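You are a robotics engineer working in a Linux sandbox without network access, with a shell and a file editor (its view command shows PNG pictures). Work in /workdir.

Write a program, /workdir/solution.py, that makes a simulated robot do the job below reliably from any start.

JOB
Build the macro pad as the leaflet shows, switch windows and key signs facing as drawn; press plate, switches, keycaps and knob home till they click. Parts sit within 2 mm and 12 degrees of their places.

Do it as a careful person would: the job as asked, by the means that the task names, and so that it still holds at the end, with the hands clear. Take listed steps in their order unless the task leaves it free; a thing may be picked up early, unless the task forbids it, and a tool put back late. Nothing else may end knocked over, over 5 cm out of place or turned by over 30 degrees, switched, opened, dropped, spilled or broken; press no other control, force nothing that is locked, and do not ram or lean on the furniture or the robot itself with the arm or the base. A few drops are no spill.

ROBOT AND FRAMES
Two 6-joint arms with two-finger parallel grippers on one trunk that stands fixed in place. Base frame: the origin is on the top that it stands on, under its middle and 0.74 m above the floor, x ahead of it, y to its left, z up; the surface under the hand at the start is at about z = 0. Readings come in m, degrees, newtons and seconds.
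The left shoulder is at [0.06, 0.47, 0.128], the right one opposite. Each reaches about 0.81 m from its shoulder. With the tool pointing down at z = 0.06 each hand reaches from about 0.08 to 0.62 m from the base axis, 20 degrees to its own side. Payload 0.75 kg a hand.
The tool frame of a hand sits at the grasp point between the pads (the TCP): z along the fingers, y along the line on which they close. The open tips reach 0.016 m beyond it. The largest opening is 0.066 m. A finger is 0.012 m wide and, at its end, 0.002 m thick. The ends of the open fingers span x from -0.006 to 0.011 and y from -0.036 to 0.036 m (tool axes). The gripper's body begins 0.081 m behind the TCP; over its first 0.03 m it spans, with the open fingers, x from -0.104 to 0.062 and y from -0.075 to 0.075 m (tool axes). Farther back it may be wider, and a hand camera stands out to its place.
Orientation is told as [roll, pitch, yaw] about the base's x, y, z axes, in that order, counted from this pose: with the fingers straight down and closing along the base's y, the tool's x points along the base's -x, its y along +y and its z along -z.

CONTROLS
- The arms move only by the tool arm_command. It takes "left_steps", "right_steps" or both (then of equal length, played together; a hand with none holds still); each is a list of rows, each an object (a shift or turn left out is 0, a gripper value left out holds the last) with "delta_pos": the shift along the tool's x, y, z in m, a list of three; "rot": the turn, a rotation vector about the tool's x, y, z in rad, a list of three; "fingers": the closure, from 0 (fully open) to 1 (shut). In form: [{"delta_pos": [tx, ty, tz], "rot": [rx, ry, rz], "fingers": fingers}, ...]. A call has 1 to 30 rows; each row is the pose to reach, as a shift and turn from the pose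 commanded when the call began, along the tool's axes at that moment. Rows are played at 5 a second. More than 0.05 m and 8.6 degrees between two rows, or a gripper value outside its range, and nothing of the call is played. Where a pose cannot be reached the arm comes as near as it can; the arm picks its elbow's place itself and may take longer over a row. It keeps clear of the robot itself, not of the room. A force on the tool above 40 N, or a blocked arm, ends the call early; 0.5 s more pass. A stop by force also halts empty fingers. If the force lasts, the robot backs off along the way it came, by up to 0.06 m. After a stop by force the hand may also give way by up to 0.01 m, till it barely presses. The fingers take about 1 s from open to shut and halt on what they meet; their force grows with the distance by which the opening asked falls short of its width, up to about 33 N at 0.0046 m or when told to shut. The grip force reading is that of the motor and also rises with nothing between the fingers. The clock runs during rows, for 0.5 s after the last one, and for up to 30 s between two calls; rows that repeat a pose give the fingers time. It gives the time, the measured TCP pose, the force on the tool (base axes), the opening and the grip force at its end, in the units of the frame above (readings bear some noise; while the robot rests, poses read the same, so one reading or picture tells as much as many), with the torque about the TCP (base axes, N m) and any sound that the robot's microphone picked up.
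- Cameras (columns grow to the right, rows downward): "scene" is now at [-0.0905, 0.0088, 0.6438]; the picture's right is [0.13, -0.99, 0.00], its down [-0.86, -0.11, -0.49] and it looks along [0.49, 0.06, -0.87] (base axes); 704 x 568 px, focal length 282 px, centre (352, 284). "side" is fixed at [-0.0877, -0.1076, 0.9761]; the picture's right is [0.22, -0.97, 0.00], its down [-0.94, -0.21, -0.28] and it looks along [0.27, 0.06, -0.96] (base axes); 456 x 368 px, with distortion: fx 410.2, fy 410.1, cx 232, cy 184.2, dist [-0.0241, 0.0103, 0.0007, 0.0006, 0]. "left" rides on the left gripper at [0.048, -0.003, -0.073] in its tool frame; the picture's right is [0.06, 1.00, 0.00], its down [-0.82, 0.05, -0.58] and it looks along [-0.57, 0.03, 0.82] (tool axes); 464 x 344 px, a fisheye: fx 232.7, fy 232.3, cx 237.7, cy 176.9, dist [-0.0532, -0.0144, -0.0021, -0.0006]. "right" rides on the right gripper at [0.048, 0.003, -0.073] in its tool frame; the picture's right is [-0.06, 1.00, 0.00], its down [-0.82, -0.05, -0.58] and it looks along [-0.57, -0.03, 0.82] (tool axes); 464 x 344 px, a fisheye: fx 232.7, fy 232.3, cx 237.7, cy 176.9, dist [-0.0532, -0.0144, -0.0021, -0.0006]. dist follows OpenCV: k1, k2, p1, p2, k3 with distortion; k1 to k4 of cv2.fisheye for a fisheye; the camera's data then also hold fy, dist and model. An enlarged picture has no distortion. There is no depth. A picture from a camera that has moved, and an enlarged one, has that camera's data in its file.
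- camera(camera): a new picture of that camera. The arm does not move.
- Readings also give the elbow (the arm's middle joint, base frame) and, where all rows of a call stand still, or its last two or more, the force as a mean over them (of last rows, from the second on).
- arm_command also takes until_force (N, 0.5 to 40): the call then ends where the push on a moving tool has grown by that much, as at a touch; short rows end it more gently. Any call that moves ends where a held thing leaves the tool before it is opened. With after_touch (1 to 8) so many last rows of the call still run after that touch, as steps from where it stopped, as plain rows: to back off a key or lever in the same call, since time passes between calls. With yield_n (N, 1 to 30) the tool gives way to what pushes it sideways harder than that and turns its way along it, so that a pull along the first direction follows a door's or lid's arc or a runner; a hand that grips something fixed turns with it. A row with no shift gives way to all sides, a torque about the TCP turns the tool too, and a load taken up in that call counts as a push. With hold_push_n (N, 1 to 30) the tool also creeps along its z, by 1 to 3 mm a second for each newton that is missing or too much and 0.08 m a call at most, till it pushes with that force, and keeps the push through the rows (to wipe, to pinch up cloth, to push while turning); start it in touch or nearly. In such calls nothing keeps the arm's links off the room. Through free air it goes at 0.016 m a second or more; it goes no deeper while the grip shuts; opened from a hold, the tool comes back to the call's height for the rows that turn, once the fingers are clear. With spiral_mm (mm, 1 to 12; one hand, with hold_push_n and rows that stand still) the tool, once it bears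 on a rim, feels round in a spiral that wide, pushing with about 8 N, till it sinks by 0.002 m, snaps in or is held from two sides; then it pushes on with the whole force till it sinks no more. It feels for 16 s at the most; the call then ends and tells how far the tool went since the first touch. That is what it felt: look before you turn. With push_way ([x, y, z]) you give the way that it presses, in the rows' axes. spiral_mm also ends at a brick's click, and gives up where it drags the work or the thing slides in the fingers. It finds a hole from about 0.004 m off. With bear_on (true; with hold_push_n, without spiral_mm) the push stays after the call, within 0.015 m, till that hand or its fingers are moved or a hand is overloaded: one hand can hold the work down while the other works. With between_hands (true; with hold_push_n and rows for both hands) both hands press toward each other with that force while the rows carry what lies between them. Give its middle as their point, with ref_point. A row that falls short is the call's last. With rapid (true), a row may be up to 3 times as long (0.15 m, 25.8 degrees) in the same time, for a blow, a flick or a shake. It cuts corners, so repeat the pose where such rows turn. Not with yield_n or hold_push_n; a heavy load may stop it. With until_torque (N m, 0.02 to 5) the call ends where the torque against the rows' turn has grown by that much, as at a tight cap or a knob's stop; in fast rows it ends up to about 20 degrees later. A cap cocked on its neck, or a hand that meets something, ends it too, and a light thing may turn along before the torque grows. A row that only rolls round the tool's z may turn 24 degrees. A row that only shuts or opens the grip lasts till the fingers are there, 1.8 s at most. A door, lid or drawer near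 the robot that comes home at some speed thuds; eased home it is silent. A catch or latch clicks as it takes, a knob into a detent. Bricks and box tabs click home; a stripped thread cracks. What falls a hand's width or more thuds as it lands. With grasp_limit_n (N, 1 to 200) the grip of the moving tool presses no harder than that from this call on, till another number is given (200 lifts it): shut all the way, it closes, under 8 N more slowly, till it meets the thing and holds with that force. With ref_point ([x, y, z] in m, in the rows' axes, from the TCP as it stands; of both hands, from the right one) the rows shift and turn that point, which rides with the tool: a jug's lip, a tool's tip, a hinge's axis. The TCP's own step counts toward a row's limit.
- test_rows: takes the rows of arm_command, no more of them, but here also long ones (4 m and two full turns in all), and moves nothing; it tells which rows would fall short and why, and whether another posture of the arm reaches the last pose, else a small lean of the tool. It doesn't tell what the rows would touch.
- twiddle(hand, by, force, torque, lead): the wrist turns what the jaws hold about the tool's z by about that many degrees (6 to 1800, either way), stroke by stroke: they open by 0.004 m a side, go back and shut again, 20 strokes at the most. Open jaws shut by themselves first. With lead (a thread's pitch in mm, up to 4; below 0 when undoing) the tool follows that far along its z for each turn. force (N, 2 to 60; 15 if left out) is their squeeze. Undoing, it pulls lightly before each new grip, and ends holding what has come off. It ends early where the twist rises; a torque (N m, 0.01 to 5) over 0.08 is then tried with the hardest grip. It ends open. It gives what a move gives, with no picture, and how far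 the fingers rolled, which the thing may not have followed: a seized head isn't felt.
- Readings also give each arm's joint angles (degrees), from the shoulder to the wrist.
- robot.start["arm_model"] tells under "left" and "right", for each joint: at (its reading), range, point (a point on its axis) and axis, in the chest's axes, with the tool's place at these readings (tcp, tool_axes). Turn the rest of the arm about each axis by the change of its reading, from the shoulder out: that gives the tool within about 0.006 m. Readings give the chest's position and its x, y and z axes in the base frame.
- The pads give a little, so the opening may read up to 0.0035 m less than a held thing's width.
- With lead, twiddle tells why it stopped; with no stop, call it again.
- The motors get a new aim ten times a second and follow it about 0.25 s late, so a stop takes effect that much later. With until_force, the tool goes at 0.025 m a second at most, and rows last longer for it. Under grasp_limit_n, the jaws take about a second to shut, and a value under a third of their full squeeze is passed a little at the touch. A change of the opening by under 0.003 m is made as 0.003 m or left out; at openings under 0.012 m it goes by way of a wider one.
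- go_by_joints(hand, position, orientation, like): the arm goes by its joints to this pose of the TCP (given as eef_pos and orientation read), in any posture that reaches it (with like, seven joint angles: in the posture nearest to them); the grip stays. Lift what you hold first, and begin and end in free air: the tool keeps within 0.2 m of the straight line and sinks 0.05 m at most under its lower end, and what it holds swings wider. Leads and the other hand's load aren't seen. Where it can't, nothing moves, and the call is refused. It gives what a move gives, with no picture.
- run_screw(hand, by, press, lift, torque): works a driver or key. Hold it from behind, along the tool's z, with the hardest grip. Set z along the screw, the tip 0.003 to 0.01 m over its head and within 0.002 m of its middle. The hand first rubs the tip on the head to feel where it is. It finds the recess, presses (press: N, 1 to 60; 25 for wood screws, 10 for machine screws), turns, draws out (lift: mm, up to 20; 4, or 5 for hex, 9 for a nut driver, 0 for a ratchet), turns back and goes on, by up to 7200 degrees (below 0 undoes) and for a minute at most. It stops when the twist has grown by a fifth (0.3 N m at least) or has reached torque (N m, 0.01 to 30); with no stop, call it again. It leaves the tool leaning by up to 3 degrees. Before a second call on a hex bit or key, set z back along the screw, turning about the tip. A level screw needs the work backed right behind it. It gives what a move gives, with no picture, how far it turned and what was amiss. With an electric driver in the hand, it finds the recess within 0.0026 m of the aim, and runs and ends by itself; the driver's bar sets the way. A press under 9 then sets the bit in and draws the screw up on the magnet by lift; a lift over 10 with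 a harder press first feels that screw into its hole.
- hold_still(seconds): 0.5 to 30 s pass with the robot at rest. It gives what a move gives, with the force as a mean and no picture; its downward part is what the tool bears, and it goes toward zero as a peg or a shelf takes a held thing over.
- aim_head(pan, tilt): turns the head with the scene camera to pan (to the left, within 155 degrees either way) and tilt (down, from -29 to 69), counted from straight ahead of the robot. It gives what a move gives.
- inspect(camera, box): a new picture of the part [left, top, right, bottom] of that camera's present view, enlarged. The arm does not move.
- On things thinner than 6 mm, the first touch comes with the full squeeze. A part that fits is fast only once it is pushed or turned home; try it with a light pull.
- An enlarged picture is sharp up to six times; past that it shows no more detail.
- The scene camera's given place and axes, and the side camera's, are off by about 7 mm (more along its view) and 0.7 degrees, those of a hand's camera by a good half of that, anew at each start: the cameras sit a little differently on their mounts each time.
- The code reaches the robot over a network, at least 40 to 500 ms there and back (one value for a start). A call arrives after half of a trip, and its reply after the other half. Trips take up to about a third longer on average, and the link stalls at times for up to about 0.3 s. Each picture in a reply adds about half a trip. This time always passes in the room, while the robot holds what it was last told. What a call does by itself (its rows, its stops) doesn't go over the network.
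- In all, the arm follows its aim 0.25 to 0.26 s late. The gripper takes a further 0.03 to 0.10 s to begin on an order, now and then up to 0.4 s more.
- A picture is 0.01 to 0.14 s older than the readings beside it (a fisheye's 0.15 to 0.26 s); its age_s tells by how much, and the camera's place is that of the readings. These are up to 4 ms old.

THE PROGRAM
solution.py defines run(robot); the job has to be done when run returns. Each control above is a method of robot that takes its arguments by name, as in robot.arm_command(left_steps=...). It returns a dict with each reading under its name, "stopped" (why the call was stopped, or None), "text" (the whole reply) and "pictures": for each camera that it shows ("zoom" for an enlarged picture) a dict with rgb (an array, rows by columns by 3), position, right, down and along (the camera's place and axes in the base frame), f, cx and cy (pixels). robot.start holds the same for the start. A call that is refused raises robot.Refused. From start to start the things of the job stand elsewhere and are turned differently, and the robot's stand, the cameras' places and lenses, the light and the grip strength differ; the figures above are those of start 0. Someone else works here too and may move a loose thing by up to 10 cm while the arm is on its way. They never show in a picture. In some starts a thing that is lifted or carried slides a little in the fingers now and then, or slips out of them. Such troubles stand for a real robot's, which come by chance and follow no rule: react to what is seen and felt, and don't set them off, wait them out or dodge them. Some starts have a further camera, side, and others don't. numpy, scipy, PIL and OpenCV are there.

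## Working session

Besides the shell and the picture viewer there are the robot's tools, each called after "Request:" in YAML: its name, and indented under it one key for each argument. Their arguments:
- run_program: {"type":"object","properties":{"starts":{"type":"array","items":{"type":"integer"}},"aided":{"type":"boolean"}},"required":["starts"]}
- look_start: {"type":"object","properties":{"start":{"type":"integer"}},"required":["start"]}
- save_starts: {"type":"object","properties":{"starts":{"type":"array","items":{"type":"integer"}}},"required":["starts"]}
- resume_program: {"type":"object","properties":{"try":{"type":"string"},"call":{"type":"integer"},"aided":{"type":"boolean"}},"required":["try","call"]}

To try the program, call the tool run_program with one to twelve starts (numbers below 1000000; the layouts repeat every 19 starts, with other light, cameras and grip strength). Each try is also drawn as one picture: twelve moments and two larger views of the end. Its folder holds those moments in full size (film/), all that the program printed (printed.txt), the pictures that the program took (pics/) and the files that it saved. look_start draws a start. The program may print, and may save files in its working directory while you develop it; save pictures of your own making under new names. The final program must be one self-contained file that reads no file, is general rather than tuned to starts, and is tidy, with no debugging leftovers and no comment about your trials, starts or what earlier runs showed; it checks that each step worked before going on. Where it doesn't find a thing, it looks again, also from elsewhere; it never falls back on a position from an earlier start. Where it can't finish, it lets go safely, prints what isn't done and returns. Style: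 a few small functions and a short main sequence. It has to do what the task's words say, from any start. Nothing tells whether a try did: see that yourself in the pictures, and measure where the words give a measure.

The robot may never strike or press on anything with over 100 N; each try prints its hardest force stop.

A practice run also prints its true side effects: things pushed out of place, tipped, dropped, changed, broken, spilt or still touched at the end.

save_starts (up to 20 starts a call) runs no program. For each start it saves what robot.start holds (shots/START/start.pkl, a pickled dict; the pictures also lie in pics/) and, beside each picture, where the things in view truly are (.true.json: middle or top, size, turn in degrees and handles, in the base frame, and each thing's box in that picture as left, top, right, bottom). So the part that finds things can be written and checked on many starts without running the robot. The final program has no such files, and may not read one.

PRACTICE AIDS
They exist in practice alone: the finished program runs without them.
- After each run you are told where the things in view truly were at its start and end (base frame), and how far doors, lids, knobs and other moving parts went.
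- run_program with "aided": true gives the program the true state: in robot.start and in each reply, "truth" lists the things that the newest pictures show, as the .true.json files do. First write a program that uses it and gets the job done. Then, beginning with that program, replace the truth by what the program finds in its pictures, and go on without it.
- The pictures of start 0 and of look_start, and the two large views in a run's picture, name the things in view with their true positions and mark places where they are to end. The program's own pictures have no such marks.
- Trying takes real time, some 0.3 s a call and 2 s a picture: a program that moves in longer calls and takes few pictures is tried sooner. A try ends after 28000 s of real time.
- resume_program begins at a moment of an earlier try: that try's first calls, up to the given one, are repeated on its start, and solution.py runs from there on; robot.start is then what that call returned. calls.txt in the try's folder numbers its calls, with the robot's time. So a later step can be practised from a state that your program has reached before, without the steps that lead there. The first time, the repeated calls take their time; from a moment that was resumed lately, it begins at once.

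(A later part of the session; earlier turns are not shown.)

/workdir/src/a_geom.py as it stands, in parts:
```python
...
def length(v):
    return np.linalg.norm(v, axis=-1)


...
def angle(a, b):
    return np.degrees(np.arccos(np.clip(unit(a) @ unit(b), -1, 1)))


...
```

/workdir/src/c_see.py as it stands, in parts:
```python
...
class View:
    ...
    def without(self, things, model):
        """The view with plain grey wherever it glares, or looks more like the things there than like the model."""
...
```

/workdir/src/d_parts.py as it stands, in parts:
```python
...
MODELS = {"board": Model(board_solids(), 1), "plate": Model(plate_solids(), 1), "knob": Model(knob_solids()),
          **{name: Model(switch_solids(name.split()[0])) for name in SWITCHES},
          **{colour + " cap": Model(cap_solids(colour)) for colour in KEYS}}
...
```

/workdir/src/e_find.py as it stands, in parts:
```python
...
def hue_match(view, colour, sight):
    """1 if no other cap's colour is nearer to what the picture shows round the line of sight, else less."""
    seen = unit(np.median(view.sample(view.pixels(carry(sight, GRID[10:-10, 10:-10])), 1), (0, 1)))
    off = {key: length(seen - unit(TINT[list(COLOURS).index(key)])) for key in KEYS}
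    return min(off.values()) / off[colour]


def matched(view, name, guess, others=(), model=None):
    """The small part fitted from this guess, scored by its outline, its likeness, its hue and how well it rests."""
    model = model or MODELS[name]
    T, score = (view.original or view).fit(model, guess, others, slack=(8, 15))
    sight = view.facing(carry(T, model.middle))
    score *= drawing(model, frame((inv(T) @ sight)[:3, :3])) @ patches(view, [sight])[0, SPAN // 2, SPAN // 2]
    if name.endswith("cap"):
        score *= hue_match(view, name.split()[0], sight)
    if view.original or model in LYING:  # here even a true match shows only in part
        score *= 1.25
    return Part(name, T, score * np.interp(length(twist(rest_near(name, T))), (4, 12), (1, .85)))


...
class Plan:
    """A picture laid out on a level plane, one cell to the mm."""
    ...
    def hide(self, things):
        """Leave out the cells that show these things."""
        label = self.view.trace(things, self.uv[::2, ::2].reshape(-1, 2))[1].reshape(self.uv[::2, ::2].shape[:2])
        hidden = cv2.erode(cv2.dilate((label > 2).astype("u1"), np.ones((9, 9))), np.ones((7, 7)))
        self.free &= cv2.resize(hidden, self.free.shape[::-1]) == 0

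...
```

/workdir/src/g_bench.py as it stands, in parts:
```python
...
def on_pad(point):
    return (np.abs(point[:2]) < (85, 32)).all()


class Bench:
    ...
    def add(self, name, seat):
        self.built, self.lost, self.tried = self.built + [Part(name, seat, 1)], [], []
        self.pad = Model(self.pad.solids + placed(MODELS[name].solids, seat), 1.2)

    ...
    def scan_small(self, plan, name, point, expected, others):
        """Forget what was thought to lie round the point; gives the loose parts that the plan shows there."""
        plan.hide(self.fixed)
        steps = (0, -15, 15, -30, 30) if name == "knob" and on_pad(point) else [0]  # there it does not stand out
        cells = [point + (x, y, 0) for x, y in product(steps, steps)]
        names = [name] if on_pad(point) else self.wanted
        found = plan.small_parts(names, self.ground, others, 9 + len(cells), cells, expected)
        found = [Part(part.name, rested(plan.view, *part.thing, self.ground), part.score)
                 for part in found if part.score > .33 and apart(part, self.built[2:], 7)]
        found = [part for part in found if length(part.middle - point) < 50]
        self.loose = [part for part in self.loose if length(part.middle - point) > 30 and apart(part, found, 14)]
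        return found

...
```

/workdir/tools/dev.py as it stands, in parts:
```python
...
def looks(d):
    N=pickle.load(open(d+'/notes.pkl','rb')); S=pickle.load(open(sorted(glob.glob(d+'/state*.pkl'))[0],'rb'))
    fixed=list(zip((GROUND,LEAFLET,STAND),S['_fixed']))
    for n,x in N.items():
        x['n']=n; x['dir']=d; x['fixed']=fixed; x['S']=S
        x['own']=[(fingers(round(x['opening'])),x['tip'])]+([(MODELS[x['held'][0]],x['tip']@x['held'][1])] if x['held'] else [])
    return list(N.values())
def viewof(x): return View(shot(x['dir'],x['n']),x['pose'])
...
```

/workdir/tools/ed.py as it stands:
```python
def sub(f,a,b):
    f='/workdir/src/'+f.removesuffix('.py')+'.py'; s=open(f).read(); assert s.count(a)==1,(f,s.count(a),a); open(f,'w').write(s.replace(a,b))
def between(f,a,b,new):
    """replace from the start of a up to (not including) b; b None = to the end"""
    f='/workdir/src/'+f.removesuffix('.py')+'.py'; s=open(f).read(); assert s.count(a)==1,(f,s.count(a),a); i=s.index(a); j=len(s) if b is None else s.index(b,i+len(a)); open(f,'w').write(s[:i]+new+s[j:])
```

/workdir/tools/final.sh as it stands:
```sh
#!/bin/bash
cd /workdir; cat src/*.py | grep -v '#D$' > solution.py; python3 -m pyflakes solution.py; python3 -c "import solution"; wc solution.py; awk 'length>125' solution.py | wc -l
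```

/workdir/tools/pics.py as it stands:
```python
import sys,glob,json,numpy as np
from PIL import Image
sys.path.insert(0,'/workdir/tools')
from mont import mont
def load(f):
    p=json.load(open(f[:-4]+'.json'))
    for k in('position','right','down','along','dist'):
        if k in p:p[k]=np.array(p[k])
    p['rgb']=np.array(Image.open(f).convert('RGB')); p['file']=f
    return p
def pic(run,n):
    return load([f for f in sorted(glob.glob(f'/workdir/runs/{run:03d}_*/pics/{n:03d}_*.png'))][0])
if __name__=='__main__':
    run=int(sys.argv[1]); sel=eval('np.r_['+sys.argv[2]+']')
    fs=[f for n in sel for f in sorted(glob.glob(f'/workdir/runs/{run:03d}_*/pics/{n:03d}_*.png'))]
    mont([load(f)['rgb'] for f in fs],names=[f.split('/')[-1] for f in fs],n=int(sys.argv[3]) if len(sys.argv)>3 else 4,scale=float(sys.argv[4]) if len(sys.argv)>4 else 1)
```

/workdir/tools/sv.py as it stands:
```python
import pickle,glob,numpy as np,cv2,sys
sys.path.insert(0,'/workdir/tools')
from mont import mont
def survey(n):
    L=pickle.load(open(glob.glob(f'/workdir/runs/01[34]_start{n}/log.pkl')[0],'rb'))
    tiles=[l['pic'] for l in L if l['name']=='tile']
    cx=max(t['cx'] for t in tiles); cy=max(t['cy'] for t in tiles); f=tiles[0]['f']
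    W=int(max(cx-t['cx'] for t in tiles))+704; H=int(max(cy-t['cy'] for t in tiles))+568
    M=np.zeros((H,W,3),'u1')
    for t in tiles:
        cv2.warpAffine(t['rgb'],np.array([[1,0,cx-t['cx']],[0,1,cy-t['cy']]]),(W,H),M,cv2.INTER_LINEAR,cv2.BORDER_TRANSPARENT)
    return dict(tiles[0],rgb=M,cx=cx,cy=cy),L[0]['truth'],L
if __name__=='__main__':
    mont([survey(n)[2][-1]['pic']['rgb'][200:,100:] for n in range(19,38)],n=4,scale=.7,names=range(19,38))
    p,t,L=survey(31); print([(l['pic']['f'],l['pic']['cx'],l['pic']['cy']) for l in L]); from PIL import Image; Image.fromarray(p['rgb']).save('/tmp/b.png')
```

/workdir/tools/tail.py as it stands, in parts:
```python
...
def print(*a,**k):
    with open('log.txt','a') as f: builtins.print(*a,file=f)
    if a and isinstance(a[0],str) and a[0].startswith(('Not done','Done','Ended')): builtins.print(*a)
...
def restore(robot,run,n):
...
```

```bash
cd /workdir; cat > /tmp/e1.py <<'EOF'
exec(open('/workdir/tools/ed.py').read())
sub('e_find','score *= hue_match(view, name.split()[0], sight)','score *= hue_match(view.original or view, name.split()[0], sight)')
sub('g_bench','''        steps = (0, -15, 15, -30, 30) if name == "knob" and on_pad(point) else [0]  # there it does not stand out
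''','''        steps = (0, -15, 15, -30, 30) if name in ("knob", "yellow cap") and on_pad(point) else [0]  # like the brass
''')
EOF
python3 /tmp/e1.py; diff -r src old/src14; cat /tmp/f5.py; ls /tmp/*.pkl; cat src/c_see.py | sed -n 1,146p
```

```text
diff -r src/e_find.py old/src14/e_find.py
74c74
<         score *= hue_match(view.original or view, name.split()[0], sight)
---
>         score *= hue_match(view, name.split()[0], sight)
diff -r src/g_bench.py old/src14/g_bench.py
15c15
< PAD_SPOTS = [(x, y) for y in (0, 55) for x in (-55, 0, 55)]  # on the pad and in its lee the head's camera sees nothing
---
> PAD_SPOTS = [(-55, 0), (0, 0), (55, 0)]  # looks at these cover the pad
204c204
<         steps = (0, -15, 15, -30, 30) if name in ("knob", "yellow cap") and on_pad(point) else [0]  # like the brass
---
>         steps = (0, -15, 15, -30, 30) if name == "knob" and on_pad(point) else [0]  # there it does not stand out
243,244c243
<             shut = clearance([T], kind(part.name).width, self.standing) if arms and rough else 6
<             if arms and (room := min(shut, clearance(path, opening, self.standing))) > -1.5:
---
>             if arms and (room := clearance(path, opening, self.standing)) > -1.5:
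diff -r src/h_job.py old/src14/h_job.py
51,53d50
<     if length(twist(inv(goal) @ seen.pose @ grip.pose)) > 15:
<         bench.tried.append(goal)
<         raise Trouble("the looks at it do not agree")
exec(open('/workdir/tools/dev.py').read())
exec(open('/workdir/tools/tail.py').read().split('def finale')[0].replace("def print(","def _p(").replace('def draw(','def _d('))
class R: start=None; Refused=Exception
def redo(run,state,n,name,pt,expected=None):
    B=restore(R,run,state); x={x['n']:x for x in looks('/workdir/runs/'+run)}[n]; v=viewof(x); pt=np.array(pt,float)
    plan=Plan(v,*np.add.outer(pt[:2],(-60,60)),pt[2]); plan.hide(x['own'])
    f=B.scan_small(plan,name,pt,expected,x['own']); B.loose+=f
    print(run,n,*('%s %.2f %s t%.0f;' % (p.name, p.score, p.middle.round(), angle(p.pose[:3, 2], Z)) for p in f),flush=True)
    return B,f,x,v
if len(sys.argv)>1:
  for n,pt in ((1341,(53,134,-12)),(1361,(53,139,-18)),(1385,(48,137,-12)),(1403,(51,141,-12)),(1422,(50,140,-12))): B,f,x,v=redo('043_start56',1305,n,'knob',pt)
  for n in (1347,1368,1394,1413,1429,1435):
    x={x['n']:x for x in looks('/workdir/runs/043_start56')}[n]; p=recognise(viewof(x),np.array([51,141,-17.]),['knob'],B.ground,x['own']); print(n,p.middle,p.score)
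  redo('043_start59',359,371,'red switch',(177,134,-12))
  for n,pt in ((1107,(232,-127,-20)),(1492,(231,-132,-24))): redo('043_start61',1088,n,'white cap',pt)
  B,f,x,v=redo('043_start63',727,747,'white cap',(240,-176,-20))
  for n in (748,784,787): redo('043_start49',711,n,'green cap',(53,-48,-14))
/tmp/B.pkl
/tmp/J.pkl
/tmp/Ts.pkl
/tmp/arm.pkl
/tmp/bt.pkl
/tmp/bt0.pkl
/tmp/bt1.pkl
/tmp/bviews.pkl
/tmp/c4_0.pkl
/tmp/c4_1.pkl
/tmp/cands0.pkl
/tmp/cands1.pkl
/tmp/caps.pkl
/tmp/feat0.pkl
/tmp/feat1.pkl
/tmp/flat19.pkl
/tmp/flat29.pkl
/tmp/h1.pkl
/tmp/h2.pkl
/tmp/jig.pkl
/tmp/k1_0.pkl
/tmp/k1_1.pkl
/tmp/k3_0.pkl
/tmp/k3_1.pkl
/tmp/knobs.pkl
/tmp/onpad.pkl
/tmp/sel.pkl
/tmp/side.pkl
/tmp/sideres0.pkl
/tmp/sideres1.pkl
/tmp/small19.pkl
/tmp/small29.pkl

# ---------------------------------------------------------------- fitting models to pictures


def camera_pose(picture):
    axes = Rotation.from_matrix(np.c_[picture["right"], picture["down"], picture["along"]])
    return frame(axes.as_matrix(), 1000 * np.array(picture["position"]))


def unsigned(v):
    """Vectors in the plane with their angles doubled, so that opposite ones are equal."""
    return np.stack([v[..., 0] ** 2 - v[..., 1] ** 2, 2 * v[..., 0] * v[..., 1]], -1)


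def unlike(colours, tint):
    """How far these colours are from any shade of that tint."""
    return length(colours - np.clip(colours @ tint / (tint @ tint), .4, 1.35)[..., None] * tint)


class View:
    """An undistorted picture and its camera's pose. A thing is a pair of a model and a pose."""

    def __init__(self, picture, pose):
        self.pose, self.f, self.centre = pose, picture["f"], np.array([picture["cx"], picture["cy"]]) - .5
        self.size, self.original = np.array(picture["rgb"].shape[1::-1]), None
        self.soft = cv2.GaussianBlur(np.sqrt(picture["rgb"].astype("f4") / 255) @ OPPONENT, (0, 0), 1)

    def depth(self, points):
        return (points - self.pose[:3, 3]) @ self.pose[:3, 2]

    def pixels(self, points):
        points = carry(inv(self.pose), points)
        return self.f * points[..., :2] / np.maximum(points[..., 2:], 1) + self.centre

    def rays(self, uv):
        return (uv - self.centre) / self.f @ self.pose[:3, :2].T + self.pose[:3, 2]

    def sample(self, uv, grain):
        """Colours at a grid of pixels, averaged over grain pixels."""
        grain = max(1., grain)
        low = np.clip(uv.min((0, 1)) - 2 * grain, 0, self.size - 4 * grain).astype(int)
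        high = np.maximum(uv.max((0, 1)) + 3 * grain, low + 4 * grain).astype(int)
        small = cv2.resize(self.soft[low[1]:high[1], low[0]:high[0]], None, fx=1 / grain, fy=1 / grain,
                           interpolation=cv2.INTER_AREA)
        return cv2.remap(small, ((uv - low + .5) / grain - .5).astype("f4"), None, cv2.INTER_LINEAR,
                         borderMode=cv2.BORDER_REPLICATE)

    def facing(self, point):
        """A frame at the point with its z along the line of sight."""
        return shift(point) @ swing(Z, point - self.pose[:3, 3])

    def trace(self, things, uv):
        """Depth and colour of the nearest thing at these pixels."""
        rays = self.rays(uv)
        depth, label = np.array([model.cast(carry(inv(T), self.pose[:3, 3]), rays @ T[:3, :3])
                                 for model, T in things]).swapaxes(0, 1)
        return depth.min(0), label[depth.argmin(0), np.arange(len(uv))].astype(int)

    def without(self, things, model):
        """The view with plain grey wherever it glares, or looks more like the things there than like the model."""
        uv = np.dstack(np.meshgrid(*(np.arange(2, n, 4) for n in self.size)))
        labels = self.trace(things, uv.reshape(-1, 2))[1].reshape(uv.shape[:2])
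        margin, strange = np.ones((1 + 2 * round(self.f / self.depth(0 * Z) / 2),) * 2), np.ones(self.size[::-1])
        for label in np.unique(labels):
            near = cv2.resize(cv2.dilate((labels == label).astype("u1"), margin), self.size) > 0
            strange[near] = np.minimum(strange[near], unlike(self.soft[near], TINT[label]))
        strange -= np.min([unlike(self.soft, TINT[label]) for label in set(model.labels)], 0)
        strange *= self.soft @ np.linalg.inv(OPPONENT)[:, 0] < .95
        kept = cv2.morphologyEx(np.clip(strange / .06, 0, 1), cv2.MORPH_OPEN, np.ones((5, 5)))[..., None]
        view = copy(self)
        view.soft, view.original = (kept * self.soft + (1 - kept) * .7 * TINT[0]).astype("f4"), self
        return view

    def outline(self, model, T, others=()):
        """Visible model points where the colour changes, with the normal and the change there."""
        P, things = carry(T, model.points), [(model, T), *others]
        uv, depth = self.pixels(P), self.depth(P)
        normal = unit(self.pixels(P + .01 * model.ways @ T[:3, :3].T) - uv)[:, ::-1] * [-1, 1]
        k = np.flatnonzero((depth > 5) & (uv > 4).all(1) & (uv < self.size - 5).all(1))
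        k = k[self.trace(things, uv[k])[0] > depth[k] - .15]
        (near_a, a), (near_b, b) = (self.trace(things, uv[k] + side * normal[k]) for side in (-.8, .8))
        edge = (TINT[a] != TINT[b]).any(1) & (np.abs(np.minimum(near_a, near_b) / depth[k] - 1) < 10 / self.f)
        return model.points[k[edge]], normal[k[edge]], np.nan_to_num(TINT[b[edge]] - TINT[a[edge]])

    def edges(self, uv, normal, change, reach):
        """Distance along each normal to the best matching edge, and that edge's strength."""
        steps = np.arange(-reach - 2, reach + 3)
        line = (uv[:, None] + steps[:, None] * normal[:, None]).astype("f4")
        profile = cv2.remap(self.soft, line, None, cv2.INTER_LINEAR, borderMode=cv2.BORDER_REPLICATE)
        slope = (profile[:, 2:] - profile[:, :-2]) / 2
        match = np.maximum((slope * change[:, None]).sum(2), 0) + .08 * np.abs(slope[..., 0])
        match /= length(change)[:, None] + .03
        a, b, c = match[:, :-2], match[:, 1:-1], match[:, 2:]
        peaks = b * ((b >= a) & (b >= c)) * np.exp(-(steps[2:-2] / reach) ** 2)
        best = np.arange(len(uv)), peaks.argmax(1)
        fine = np.clip((a - c)[best] / np.minimum(2 * (a - 2 * b + c)[best], -1e-9), -.5, .5)
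        return steps[2:-2][best[1]] + fine, np.minimum(peaks[best] / .02, 1)

    def fit(self, model, T, others=(), reaches=(2, 1.2, .8, .5, .4), slack=(20, 20)):
        """Pull the outline onto the picture's edges; gives the pose and a score from 0 to 1."""
        start, v, stiff = T, np.zeros(6), np.repeat(slack, 6 // len(slack)) ** -2.
        for reach in reaches:
            points, normal, change = self.outline(model, T, others)
            if len(points) < 20:
                return T, 0
            reach = max(3, int(reach * self.f / np.median(self.depth(carry(T, points)))))
            uv = self.pixels(carry(T, points))
            distance, weight = self.edges(uv, normal, change, reach)

            def miss(v):
                return ((self.pixels(carry(start @ from_twist(v), points)) - uv) * normal).sum(1) - distance
            J = (np.array([miss(v + e) for e in .01 * np.eye(6)]) - miss(v)) / .01
            for spread in np.maximum(reach * np.array([.5, .35, .25, .2]), .6):
                r = miss(v)
                W = J * weight / (1 + (r / spread) ** 2) ** 2 / 4
                v = v - np.linalg.solve(W @ J.T + np.diag(stiff), W @ r + stiff * v)
            T = start @ from_twist(v)
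        return T, np.mean(weight * np.exp(-miss(v) ** 2 / 2))

    def slide(self, model, guesses, reach, others=()):
        """Slide each guess over the picture by up to reach; gives poses and their matches, the best first."""
        scale = self.f / max(self.depth(guesses[0][:3, 3]), 80)
        grain, found = max(1, reach * scale / 24), []
        corners = np.vstack([self.pixels(carry(T, model.corners)) for T in guesses]).clip(0, self.size)
        low, high = np.floor(corners.min(0) - 26 * grain), corners.max(0) + 26 * grain
        small = self.sample(np.dstack(np.meshgrid(*map(np.arange, low, high, [grain] * 2))), grain)
        slope = np.stack(np.gradient(cv2.GaussianBlur(small, (0, 0), .8), axis=(1, 0)), 2)
        size = np.linalg.norm(slope, axis=(2, 3))[..., None]
        cues = np.dstack([slope.reshape(*size.shape[:2], 6) / (size + .02),
                          unsigned(slope[..., 0]) / (size ** 2 + 2 * np.median(size) ** 2 + 1e-9)])
        for T in guesses:
            points, normal, change = self.outline(model, T, others)
            cells = np.round((self.pixels(carry(T, points)) - low) / grain - 24).astype(int)
            wanted = np.c_[normal.repeat(3, 1) * np.tile(unit(change), 2), unsigned(normal) * ~change.any(1)[:, None]]
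            match = np.zeros((49, 49))
            for (u, v), cue in zip(cells, wanted.astype("f4")):
                match += cues[v:v + 49, u:u + 49] @ cue
            v, u = np.unravel_index(match.argmax(), match.shape)
            step = self.pose[:3, :2] @ [u - 24, v - 24] * grain / scale
            found.append((shift(step) @ T, match.max() / (len(points) + 20)))
        return sorted(found, key=lambda pair: -pair[1])

    def seek(self, model, guesses, reach, others=(), keep=3, **options):
        """Fit the first guess and the few that match best after sliding, and keep the best fit."""
        starts = [guesses[0]] + [T for T, _ in self.slide(model, guesses, reach, others)[:keep]]
        return max((self.fit(model, T, others, **options) for T in starts), key=lambda pair: pair[1])
```

```bash
cd /workdir; python3 - <<'EOF'
import pickle
D=pickle.load(open('/tmp/onpad.pkl','rb'))
print(type(D),len(D)); d=D[0]; print({k:(v if k!='cands' else '...') for k,v in d.items()} if isinstance(d,dict) else d)
from collections import Counter
print(Counter(d['name'] for d in D))
EOF
cat tools/dev.py | head -40
```

```text
<class 'list'> 388
{'run': '049_start20', 'state': 204, 'n': 259, 'name': 'red switch', 'pt': array([58., 16.,  6.]), 'truth': [(array([55. , 17. ,  6.5]), 105)], 'old': ''}
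Counter({'blue switch': 69, 'red switch': 68, 'yellow cap': 61, 'purple cap': 51, 'knob': 33, 'green cap': 28, 'white cap': 25, 'teal cap': 16, 'red cap': 16, 'pink cap': 12, 'orange cap': 9})
import sys,pickle,time,glob; sys.path.insert(0,'/workdir/tools')
for f in sorted(glob.glob('/workdir/src/*.py')): exec(compile(open(f).read(),f,'exec'))
from pics import pic, load, mont
from PIL import Image
np.set_printoptions(precision=2,suppress=True,linewidth=170)
def draw(view,model,T,others=(),s=2,crop=230,more=()):
    im=cv2.resize((255*np.clip(view.soft@np.linalg.inv(OPPONENT),0,1)**1.4).astype('u1'),None,fx=s,fy=s,interpolation=cv2.INTER_CUBIC)
    for m,t,col in [*[(m,t,(255,0,255)) for m,t in more],(model,T,(0,255,0))]:
        Q,n,c=view.outline(m,t,[o for o in others if o[0] is not m]); uv=view.pixels(carry(t,Q))
        for u in uv:
            u=np.round((u+.5)*s-.5).astype(int); im[max(u[1],0):u[1]+2,max(u[0],0):u[0]+2]=col
    if crop:
        c=np.clip((view.pixels(carry(T,model.middle))*s).astype(int),0,(view.size*s).astype(int)); r=crop
        im=cv2.copyMakeBorder(im,r,r,r,r,0)[c[1]:c[1]+2*r,c[0]:c[0]+2*r]
    return im
def tune(build,par,data,free,deltas=(.3,.15,.07),**kw):
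    """data: list of [view,key,T,others]"""
    def score(p,keep=False):
        tot=0; Ms={}
        for i,d in enumerate(data):
            if d[1] not in Ms: Ms[d[1]]=build(d[1],p)
            T,q=d[0].fit(Ms[d[1]],d[2],d[3] if len(d)>3 else (),reaches=(.5,),**kw); tot+=q
            if keep:d[2]=T
        return tot/len(data)
    for dl in deltas:
        score(par,True); best=score(par)
        for k in free:
            for s in(1,-1):
                moved=False
                for _ in range(5):
                    p=dict(par); p[k]=round(p[k]+s*dl,2); q=score(p)
                    if q>best+1e-4: best=q; par.update(p); moved=True
                    else: break
                if moved: break
        print(dl,round(best,3),{k:par[k] for k in free},flush=True)
    score(par,True)
from sv import survey as _sv
def bench(n):
    """mosaic view in the pad frame, truth in the pad frame, log"""
    p,t,L=_sv(n); v=View(p,inv(pickle.load(open('/workdir/tools/J.pkl','rb'))[n]))
```

```bash
cd /workdir; cat > /tmp/d7.py <<'EOF'
import sys; A=sys.argv[1:]; sys.argv=sys.argv[:1]
exec(open('/tmp/f5.py').read())
cv2.setNumThreads(1)
D=[d for d in pickle.load(open('/tmp/onpad.pkl','rb')) if d['name']=='yellow cap'][int(A[0])::2]; LL={}
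for d in D:
    if d['run'] not in LL: LL[d['run']]={x['n']:x for x in looks('/workdir/runs/'+d['run'])}
    B=restore(R,d['run'],d['state']); x=LL[d['run']][d['n']]; name=d['name']; pt=d['pt']; t0=time.time()
    v=viewof(x).without(B.ground+x['own'],MODELS[name])
    plan=Plan(v,*np.add.outer(pt[:2],(-60,60)),pt[2]); plan.hide(x['own']); f=B.scan_small(plan,name,pt,None,x['own'])
    vis=[(p.round(),t) for p,t in d['truth'] if length(p[:2]-pt[:2])<48]
    print(d['run'][4:],'%04d'%d['n'],*['%s t%d'%v for v in vis],'|',*('%.2f %s t%.0f;' % (p.score, p.middle.round(), angle(p.pose[:3, 2], Z)) for p in f),'%.0fs'%(time.time()-t0),flush=True)
EOF
(OMP_NUM_THREADS=1 timeout 550 python3 /tmp/d7.py 0 > /tmp/y0.txt 2>&1 &); OMP_NUM_THREADS=1 timeout 550 python3 /tmp/d7.py 1 > /tmp/y1.txt 2>&1; sleep 10; sort /tmp/y0.txt /tmp/y1.txt
```

```text
start21 1580 [-27.  16.   4.] t180 | 0.38 [-25.  16.   6.] t176; 0.34 [-28.  19.   6.] t6; 13s
start21 1584 [-27.  16.   4.] t180 | 0.61 [-26.  16.   5.] t180; 16s
start21 1588 [-27.  16.   4.] t180 | 0.50 [-27.  16.   6.] t175; 13s
start21 1592 | 16s
start21 1610 [-27.  16.   4.] t180 | 15s
start21 1614 [-27.  16.   4.] t180 | 0.46 [-26.  16.   6.] t179; 12s
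start21 1618 | 12s
start21 1674 [-27.  16.   4.] t180 | 0.75 [-26.  16.   6.] t179; 14s
start21 1678 [-27.  16.   4.] t180 | 0.33 [-24.  20.  10.] t109; 12s
start21 1682 | 13s
start21 1825 [-27.  16.   4.] t180 | 0.47 [-26.  16.   6.] t177; 12s
start21 1829 [-27.  16.   4.] t180 | 0.42 [-28.  14.  11.] t98; 13s
start21 1845 | 13s
start26 1432 [18. 21.  6.] t4 | 0.47 [19. 22.  8.] t13; 0.45 [19. 22.  6.] t3; 12s
start26 1436 | 12s
start26 1440 [18. 21.  6.] t4 | 0.59 [18. 21.  7.] t2; 0.52 [19. 22.  9.] t17; 13s
start26 1469 | 15s
start27 1653 [-13.  14.   4.] t0 | 12s
start27 1657 [-13.  14.   4.] t0 | 0.87 [-14.  14.   5.] t1; 13s
start27 1661 [-13.  14.   4.] t0 | 0.70 [-14.  14.   6.] t2; 13s
start27 1665 | 14s
start27 1682 [-13.  14.   4.] t0 | 0.87 [-14.  13.   5.] t1; 13s
start27 1686 [-13.  14.   4.] t0 | 0.40 [-13.  13.   5.] t1; 13s
start27 1690 | 15s
start27 1739 [-13.  14.   4.] t0 | 0.85 [-14.  14.   6.] t1; 14s
start27 1743 [-13.  14.   4.] t0 | 0.53 [-13.  13.   6.] t2; 13s
start27 1747 | 12s
start27 1865 [-13.  14.   4.] t0 | 0.49 [-13.  14.   6.] t2; 13s
start27 1869 | 14s
start27 1885 | 14s
start29 1398 [-37.  10.   4.] t0 | 0.60 [-37.  12.   6.] t3; 11s
start29 1402 [-37.  10.   4.] t0 | 0.84 [-38.  11.   6.] t2; 11s
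start29 1406 [-37.  10.   4.] t0 | 0.79 [-36.  11.   6.] t1; 11s
start29 1421 | 12s
start29 1425 [-37.  10.   4.] t0 | 0.80 [-37.  10.   6.] t5; 12s
start29 1639 [-41.  11.   4.] t0 | 0.69 [-41.  11.   6.] t6; 0.68 [-41.  11.   6.] t1; 12s
start29 1643 [-41.  11.   4.] t0 | 0.86 [-41.  10.   5.] t0; 12s
start29 1658 [-41.  11.   4.] t0 | 0.65 [-41.  11.   6.] t1; 12s
start29 1662 | 13s
start29 1666 [-41.  11.   4.] t0 | 0.83 [-39.  11.   6.] t3; 0.83 [-40.  12.   6.] t3; 12s
start33 1813 | 12s
start33 1862 | 13s
start33 1866 | 14s
start33 1870 | 14s
start35 1392 [67. 12.  4.] t0 | 0.63 [67. 12.  6.] t5; 13s
start35 1396 | 13s
start35 1400 | 15s
start35 1404 [67. 12.  4.] t0 | 0.76 [67. 13.  6.] t1; 14s
start35 1421 | 13s
start35 1425 | 11s
start35 1429 [67. 12.  4.] t0 | 15s
start35 1484 | 12s
start35 1488 | 12s
start35 1492 [67. 12.  4.] t0 | 16s
start35 1650 | 12s
start35 1654 | 14s
start35 1670 [67. 12.  4.] t0 | 0.62 [68. 13.  7.] t7; 14s
start42 2085 | 0.60 [-35.  52.  -8.] t44; 0.51 [-34.  52.  -8.] t52; 12s
start42 2119 | 12s
start42 2123 | 13s
```

```bash
cd /workdir; bash tools/final.sh 2>&1 | tail -3; awk 'length>120' solution.py; grep -n "#" solution.py | grep -v "^.*# ---" ; grep -n "CALLS\|show(\|said(\|note(\|where(arm\|checkpoint" solution.py; cp -r src old/src15; cp solution.py old/final15.py; sed -n 1,160p solution.py
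```

```text
python3.13: No module named pyflakes
 1476  9734 75278 solution.py
0
305:# Pad frame: origin in the middle of the fitted plate's top face, x to the right, y to the back.
311:RIM, MAT, TABLE = 1.5, -19.5, -29.5  # heights
313:SIGNS = {  # ink, heading and shapes of each key's sign, as the leaflet draws it
406:# For each flat part, how its key holes stand out: colour weights, size of the surroundings, kind of contrast.
420:SURE, SPAN = .4, 11  # the score from which a part counts as seen; the shifts over which patterns are compared
491:    if view.original or model in LYING:  # here even a true match shows only in part
678:LOOK, HIGH = 30, 55  # how far before a grip the hand looks, and how high it travels
679:LEAN, WALL = 42, 645  # how far a hand may lean, and how far to the side an elbow may go
680:# For each joint: how far it sags, how far friction holds it back, and how soft it is.
682:# How much an arm's errors may change between two looks, and how exact a look is.
935:# For each kind of part: where it is gripped, its width there and the sides it is gripped from; how high over
936:# its seat it first touches and how high it sits before the click; where the fingertips press it.
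943:PAD_SPOTS = [(x, y) for y in (0, 55) for x in (-55, 0, 55)]  # on the pad and in its lee the head's camera sees nothing
1124:        steps = (0, -15, 15, -30, 30) if name in ("knob", "yellow cap") and on_pad(point) else [0]  # like the brass
1366:        if name in FLAT:  # it hides the case, which is therefore looked at from beside
"""Builds the macro pad: board, plate, eight switches, eight keycaps and the knob.

All things are found by fitting solid models of the kit to the pictures. The arms' readings are off by some mm,
so each hand is steered by what its own camera shows of the pad and of the part in its fingers.
"""
import re
from collections import namedtuple
from copy import copy
from dataclasses import dataclass
from functools import lru_cache
from itertools import islice, product

import cv2
import numpy as np
from scipy.ndimage import gaussian_filter
from scipy.spatial import ConvexHull
from scipy.spatial.distance import cdist
from scipy.spatial.transform import Rotation

# ---------------------------------------------------------------- frames (mm, degrees)

X, Y, Z = np.eye(3)


def frame(axes=np.eye(3), origin=(0, 0, 0)):
    T = np.eye(4)
    T[:3, :3], T[:3, 3] = axes, origin
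    return T


def shift(*xyz):
    return frame(origin=np.ravel(xyz))


def turn(vector):
    return frame(Rotation.from_rotvec(np.array(vector, float), degrees=True).as_matrix())


def inv(T):
    return frame(T[:3, :3].T, -T[:3, :3].T @ T[:3, 3])


def carry(T, points):
    return np.asarray(points) @ T[:3, :3].T + T[:3, 3]


def length(v):
    return np.linalg.norm(v, axis=-1)


def unit(v):
    return v / (length(v)[..., None] + 1e-12)


def twist(T):
    """A frame as six numbers: shift and rotation vector."""
    return np.r_[T[:3, 3], Rotation.from_matrix(T[:3, :3]).as_rotvec(degrees=True)]


def from_twist(v):
    return shift(v[:3]) @ turn(v[3:])


def angle(a, b):
    return np.degrees(np.arccos(np.clip(unit(a) @ unit(b), -1, 1)))


def swing(a, b):
    """The shortest turn that takes direction a to direction b."""
    return turn(unit(np.cross(a, b) + 1e-9 * X) * angle(a, b))

# ---------------------------------------------------------------- solid models

COLOURS = {
    "none": (.62, .63, .63), "mat": (.47, .50, .55), "rack": (.12, .12, .12), "wood": (.95, .78, .55),
    "brass": (.80, .58, .17), "rim": (.22, .28, .38), "black": (.14, .14, .14), "window": (.30, .30, .30),
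    "light": (1.1, 1.1, 1.05), "board": (.2, .47, .3), "steel": (.60, .58, .53), "mirror": [np.nan] * 3,
    "red top": (1, .56, .48), "blue top": (.54, .72, 1), "red stem": (.80, .28, .25), "blue stem": (.23, .39, .79),
    "white": (.74, .73, .69), "green": (.28, .64, .30), "teal": (.18, .64, .66), "purple": (.58, .33, .75),
    "red": (.70, .21, .19), "yellow": (.92, .79, .20), "orange": (.95, .52, .19), "pink": (.98, .58, .78)}
COLOURS.update({f"{name} {tone}": np.multiply(rgb, factor)
                for name, rgb in COLOURS.items() for tone, factor in (("shade", .6), ("lit", 1.45))})
OPPONENT = np.array([(.58, .58, .58), (1.4, -1.4, 0), (.8, .8, -1.6)], "f4").T
TINT = np.sqrt(np.array(list(COLOURS.values()), "f4")) @ OPPONENT


class Model:
    """A union of convex solids, each given by a colour's name and its corners."""

    def __init__(self, solids, step=.5):
        planes, points, ways = [], [], []
        for _, corners in solids:
            hull = ConvexHull(corners)
            planes.append(np.unique(hull.equations.round(5), axis=0))
            folds = (hull.equations[:, None, :3] * hull.equations[hull.neighbors, :3]).sum(2) < .9995
            for i, k in zip(*np.nonzero(folds & (hull.neighbors > np.arange(len(folds))[:, None]))):
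                a, b = hull.points[np.delete(hull.simplices[i], k)]
                n = max(1, int(length(b - a) / step))
                points.append(np.linspace(a, b, 2 * n + 1)[1::2])
                ways.append(np.tile(unit(b - a), (n, 1)))
        self.solids, self.points, self.ways = solids, np.vstack(points), np.vstack(ways)
        self.planes = [p.astype("f4") for p in planes]
        self.labels = [list(COLOURS).index(name) for name, _ in solids]
        self.corners = np.vstack([corners for _, corners in solids])
        self.middle = (self.corners.min(0) + self.corners.max(0)) / 2
        self.centres = np.array([np.mean(corners, 0) for _, corners in solids])
        self.radii = np.array([length(corners - c).max() for (_, corners), c in zip(solids, self.centres)])
        self.levers = np.cross(np.eye(3), self.centres[:, None]).astype("f4")

    def cast(self, origins, rays):
        """How far along each ray the model is met, and with which colour."""
        depth, label = np.full(len(rays), np.inf, "f4"), np.zeros(len(rays), int)
        origins, ways, rays = (a.T.astype("f4") for a in np.broadcast_arrays(origins, unit(rays), rays))
        moments = np.cross(origins, ways, axis=0)
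        for planes, colour, lever, radius in zip(self.planes, self.labels, self.levers, self.radii):
            k = np.flatnonzero(((lever @ ways - moments) ** 2).sum(0) < radius ** 2)
            if not len(k):
                continue
            slope = planes[:, :3] @ rays[:, k] + 1e-12
            t = -(planes[:, :3] @ origins[:, k] + planes[:, 3:]) / slope
            enter, leave = np.where(slope < 0, t, 0).max(0), np.where(slope > 0, t, 1e9).min(0)
            hit = (enter < leave) & (enter < depth[k])
            depth[k[hit]], label[k[hit]] = enter[hit], colour
        return depth, label

    def distance(self, points, most=20):
        """A lower bound of each point's distance from the model; negative inside."""
        gap = np.full(len(points), most, float)
        for planes, k in zip(self.planes, cdist(self.centres, points) < self.radii[:, None] + most):
            gap[k] = np.minimum(gap[k], (planes[:, :3] @ points[k].T + planes[:, 3:]).max(0))
        return gap


def slab(xs, ys, zs):
    return [(x, y, z) for x in xs for y in ys for z in zs]


def box(width, depth, *zs, r=0):
    """Corners of a centred rectangle, rounded by r, at the heights zs."""
    return [(sx * (width / 2 - r * a), sy * (depth / 2 - r * b), z) for z in zs
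            for sx in (-1, 1) for sy in (-1, 1) for a, b in ((0, 1), (.293, .293), (1, 0))]


def disc(size, *zs, at=(0, 0), n=12):
    return [(at[0] + size / 2 * np.cos(a), at[1] + size / 2 * np.sin(a), z)
            for a in np.arange(n) * 2 * np.pi / n for z in zs]


def faced(colour, corners):
    """A prism with a coloured top and dark sides."""
    top = np.max(corners, 0)[2] - .05
    return [(colour, np.maximum(corners, [-1e9, -1e9, top])), ("black", np.minimum(corners, [1e9, 1e9, top]))]


def placed(solids, T):
    return [(name, carry(T, corners)) for name, corners in solids]

# ---------------------------------------------------------------- fitting models to pictures
```

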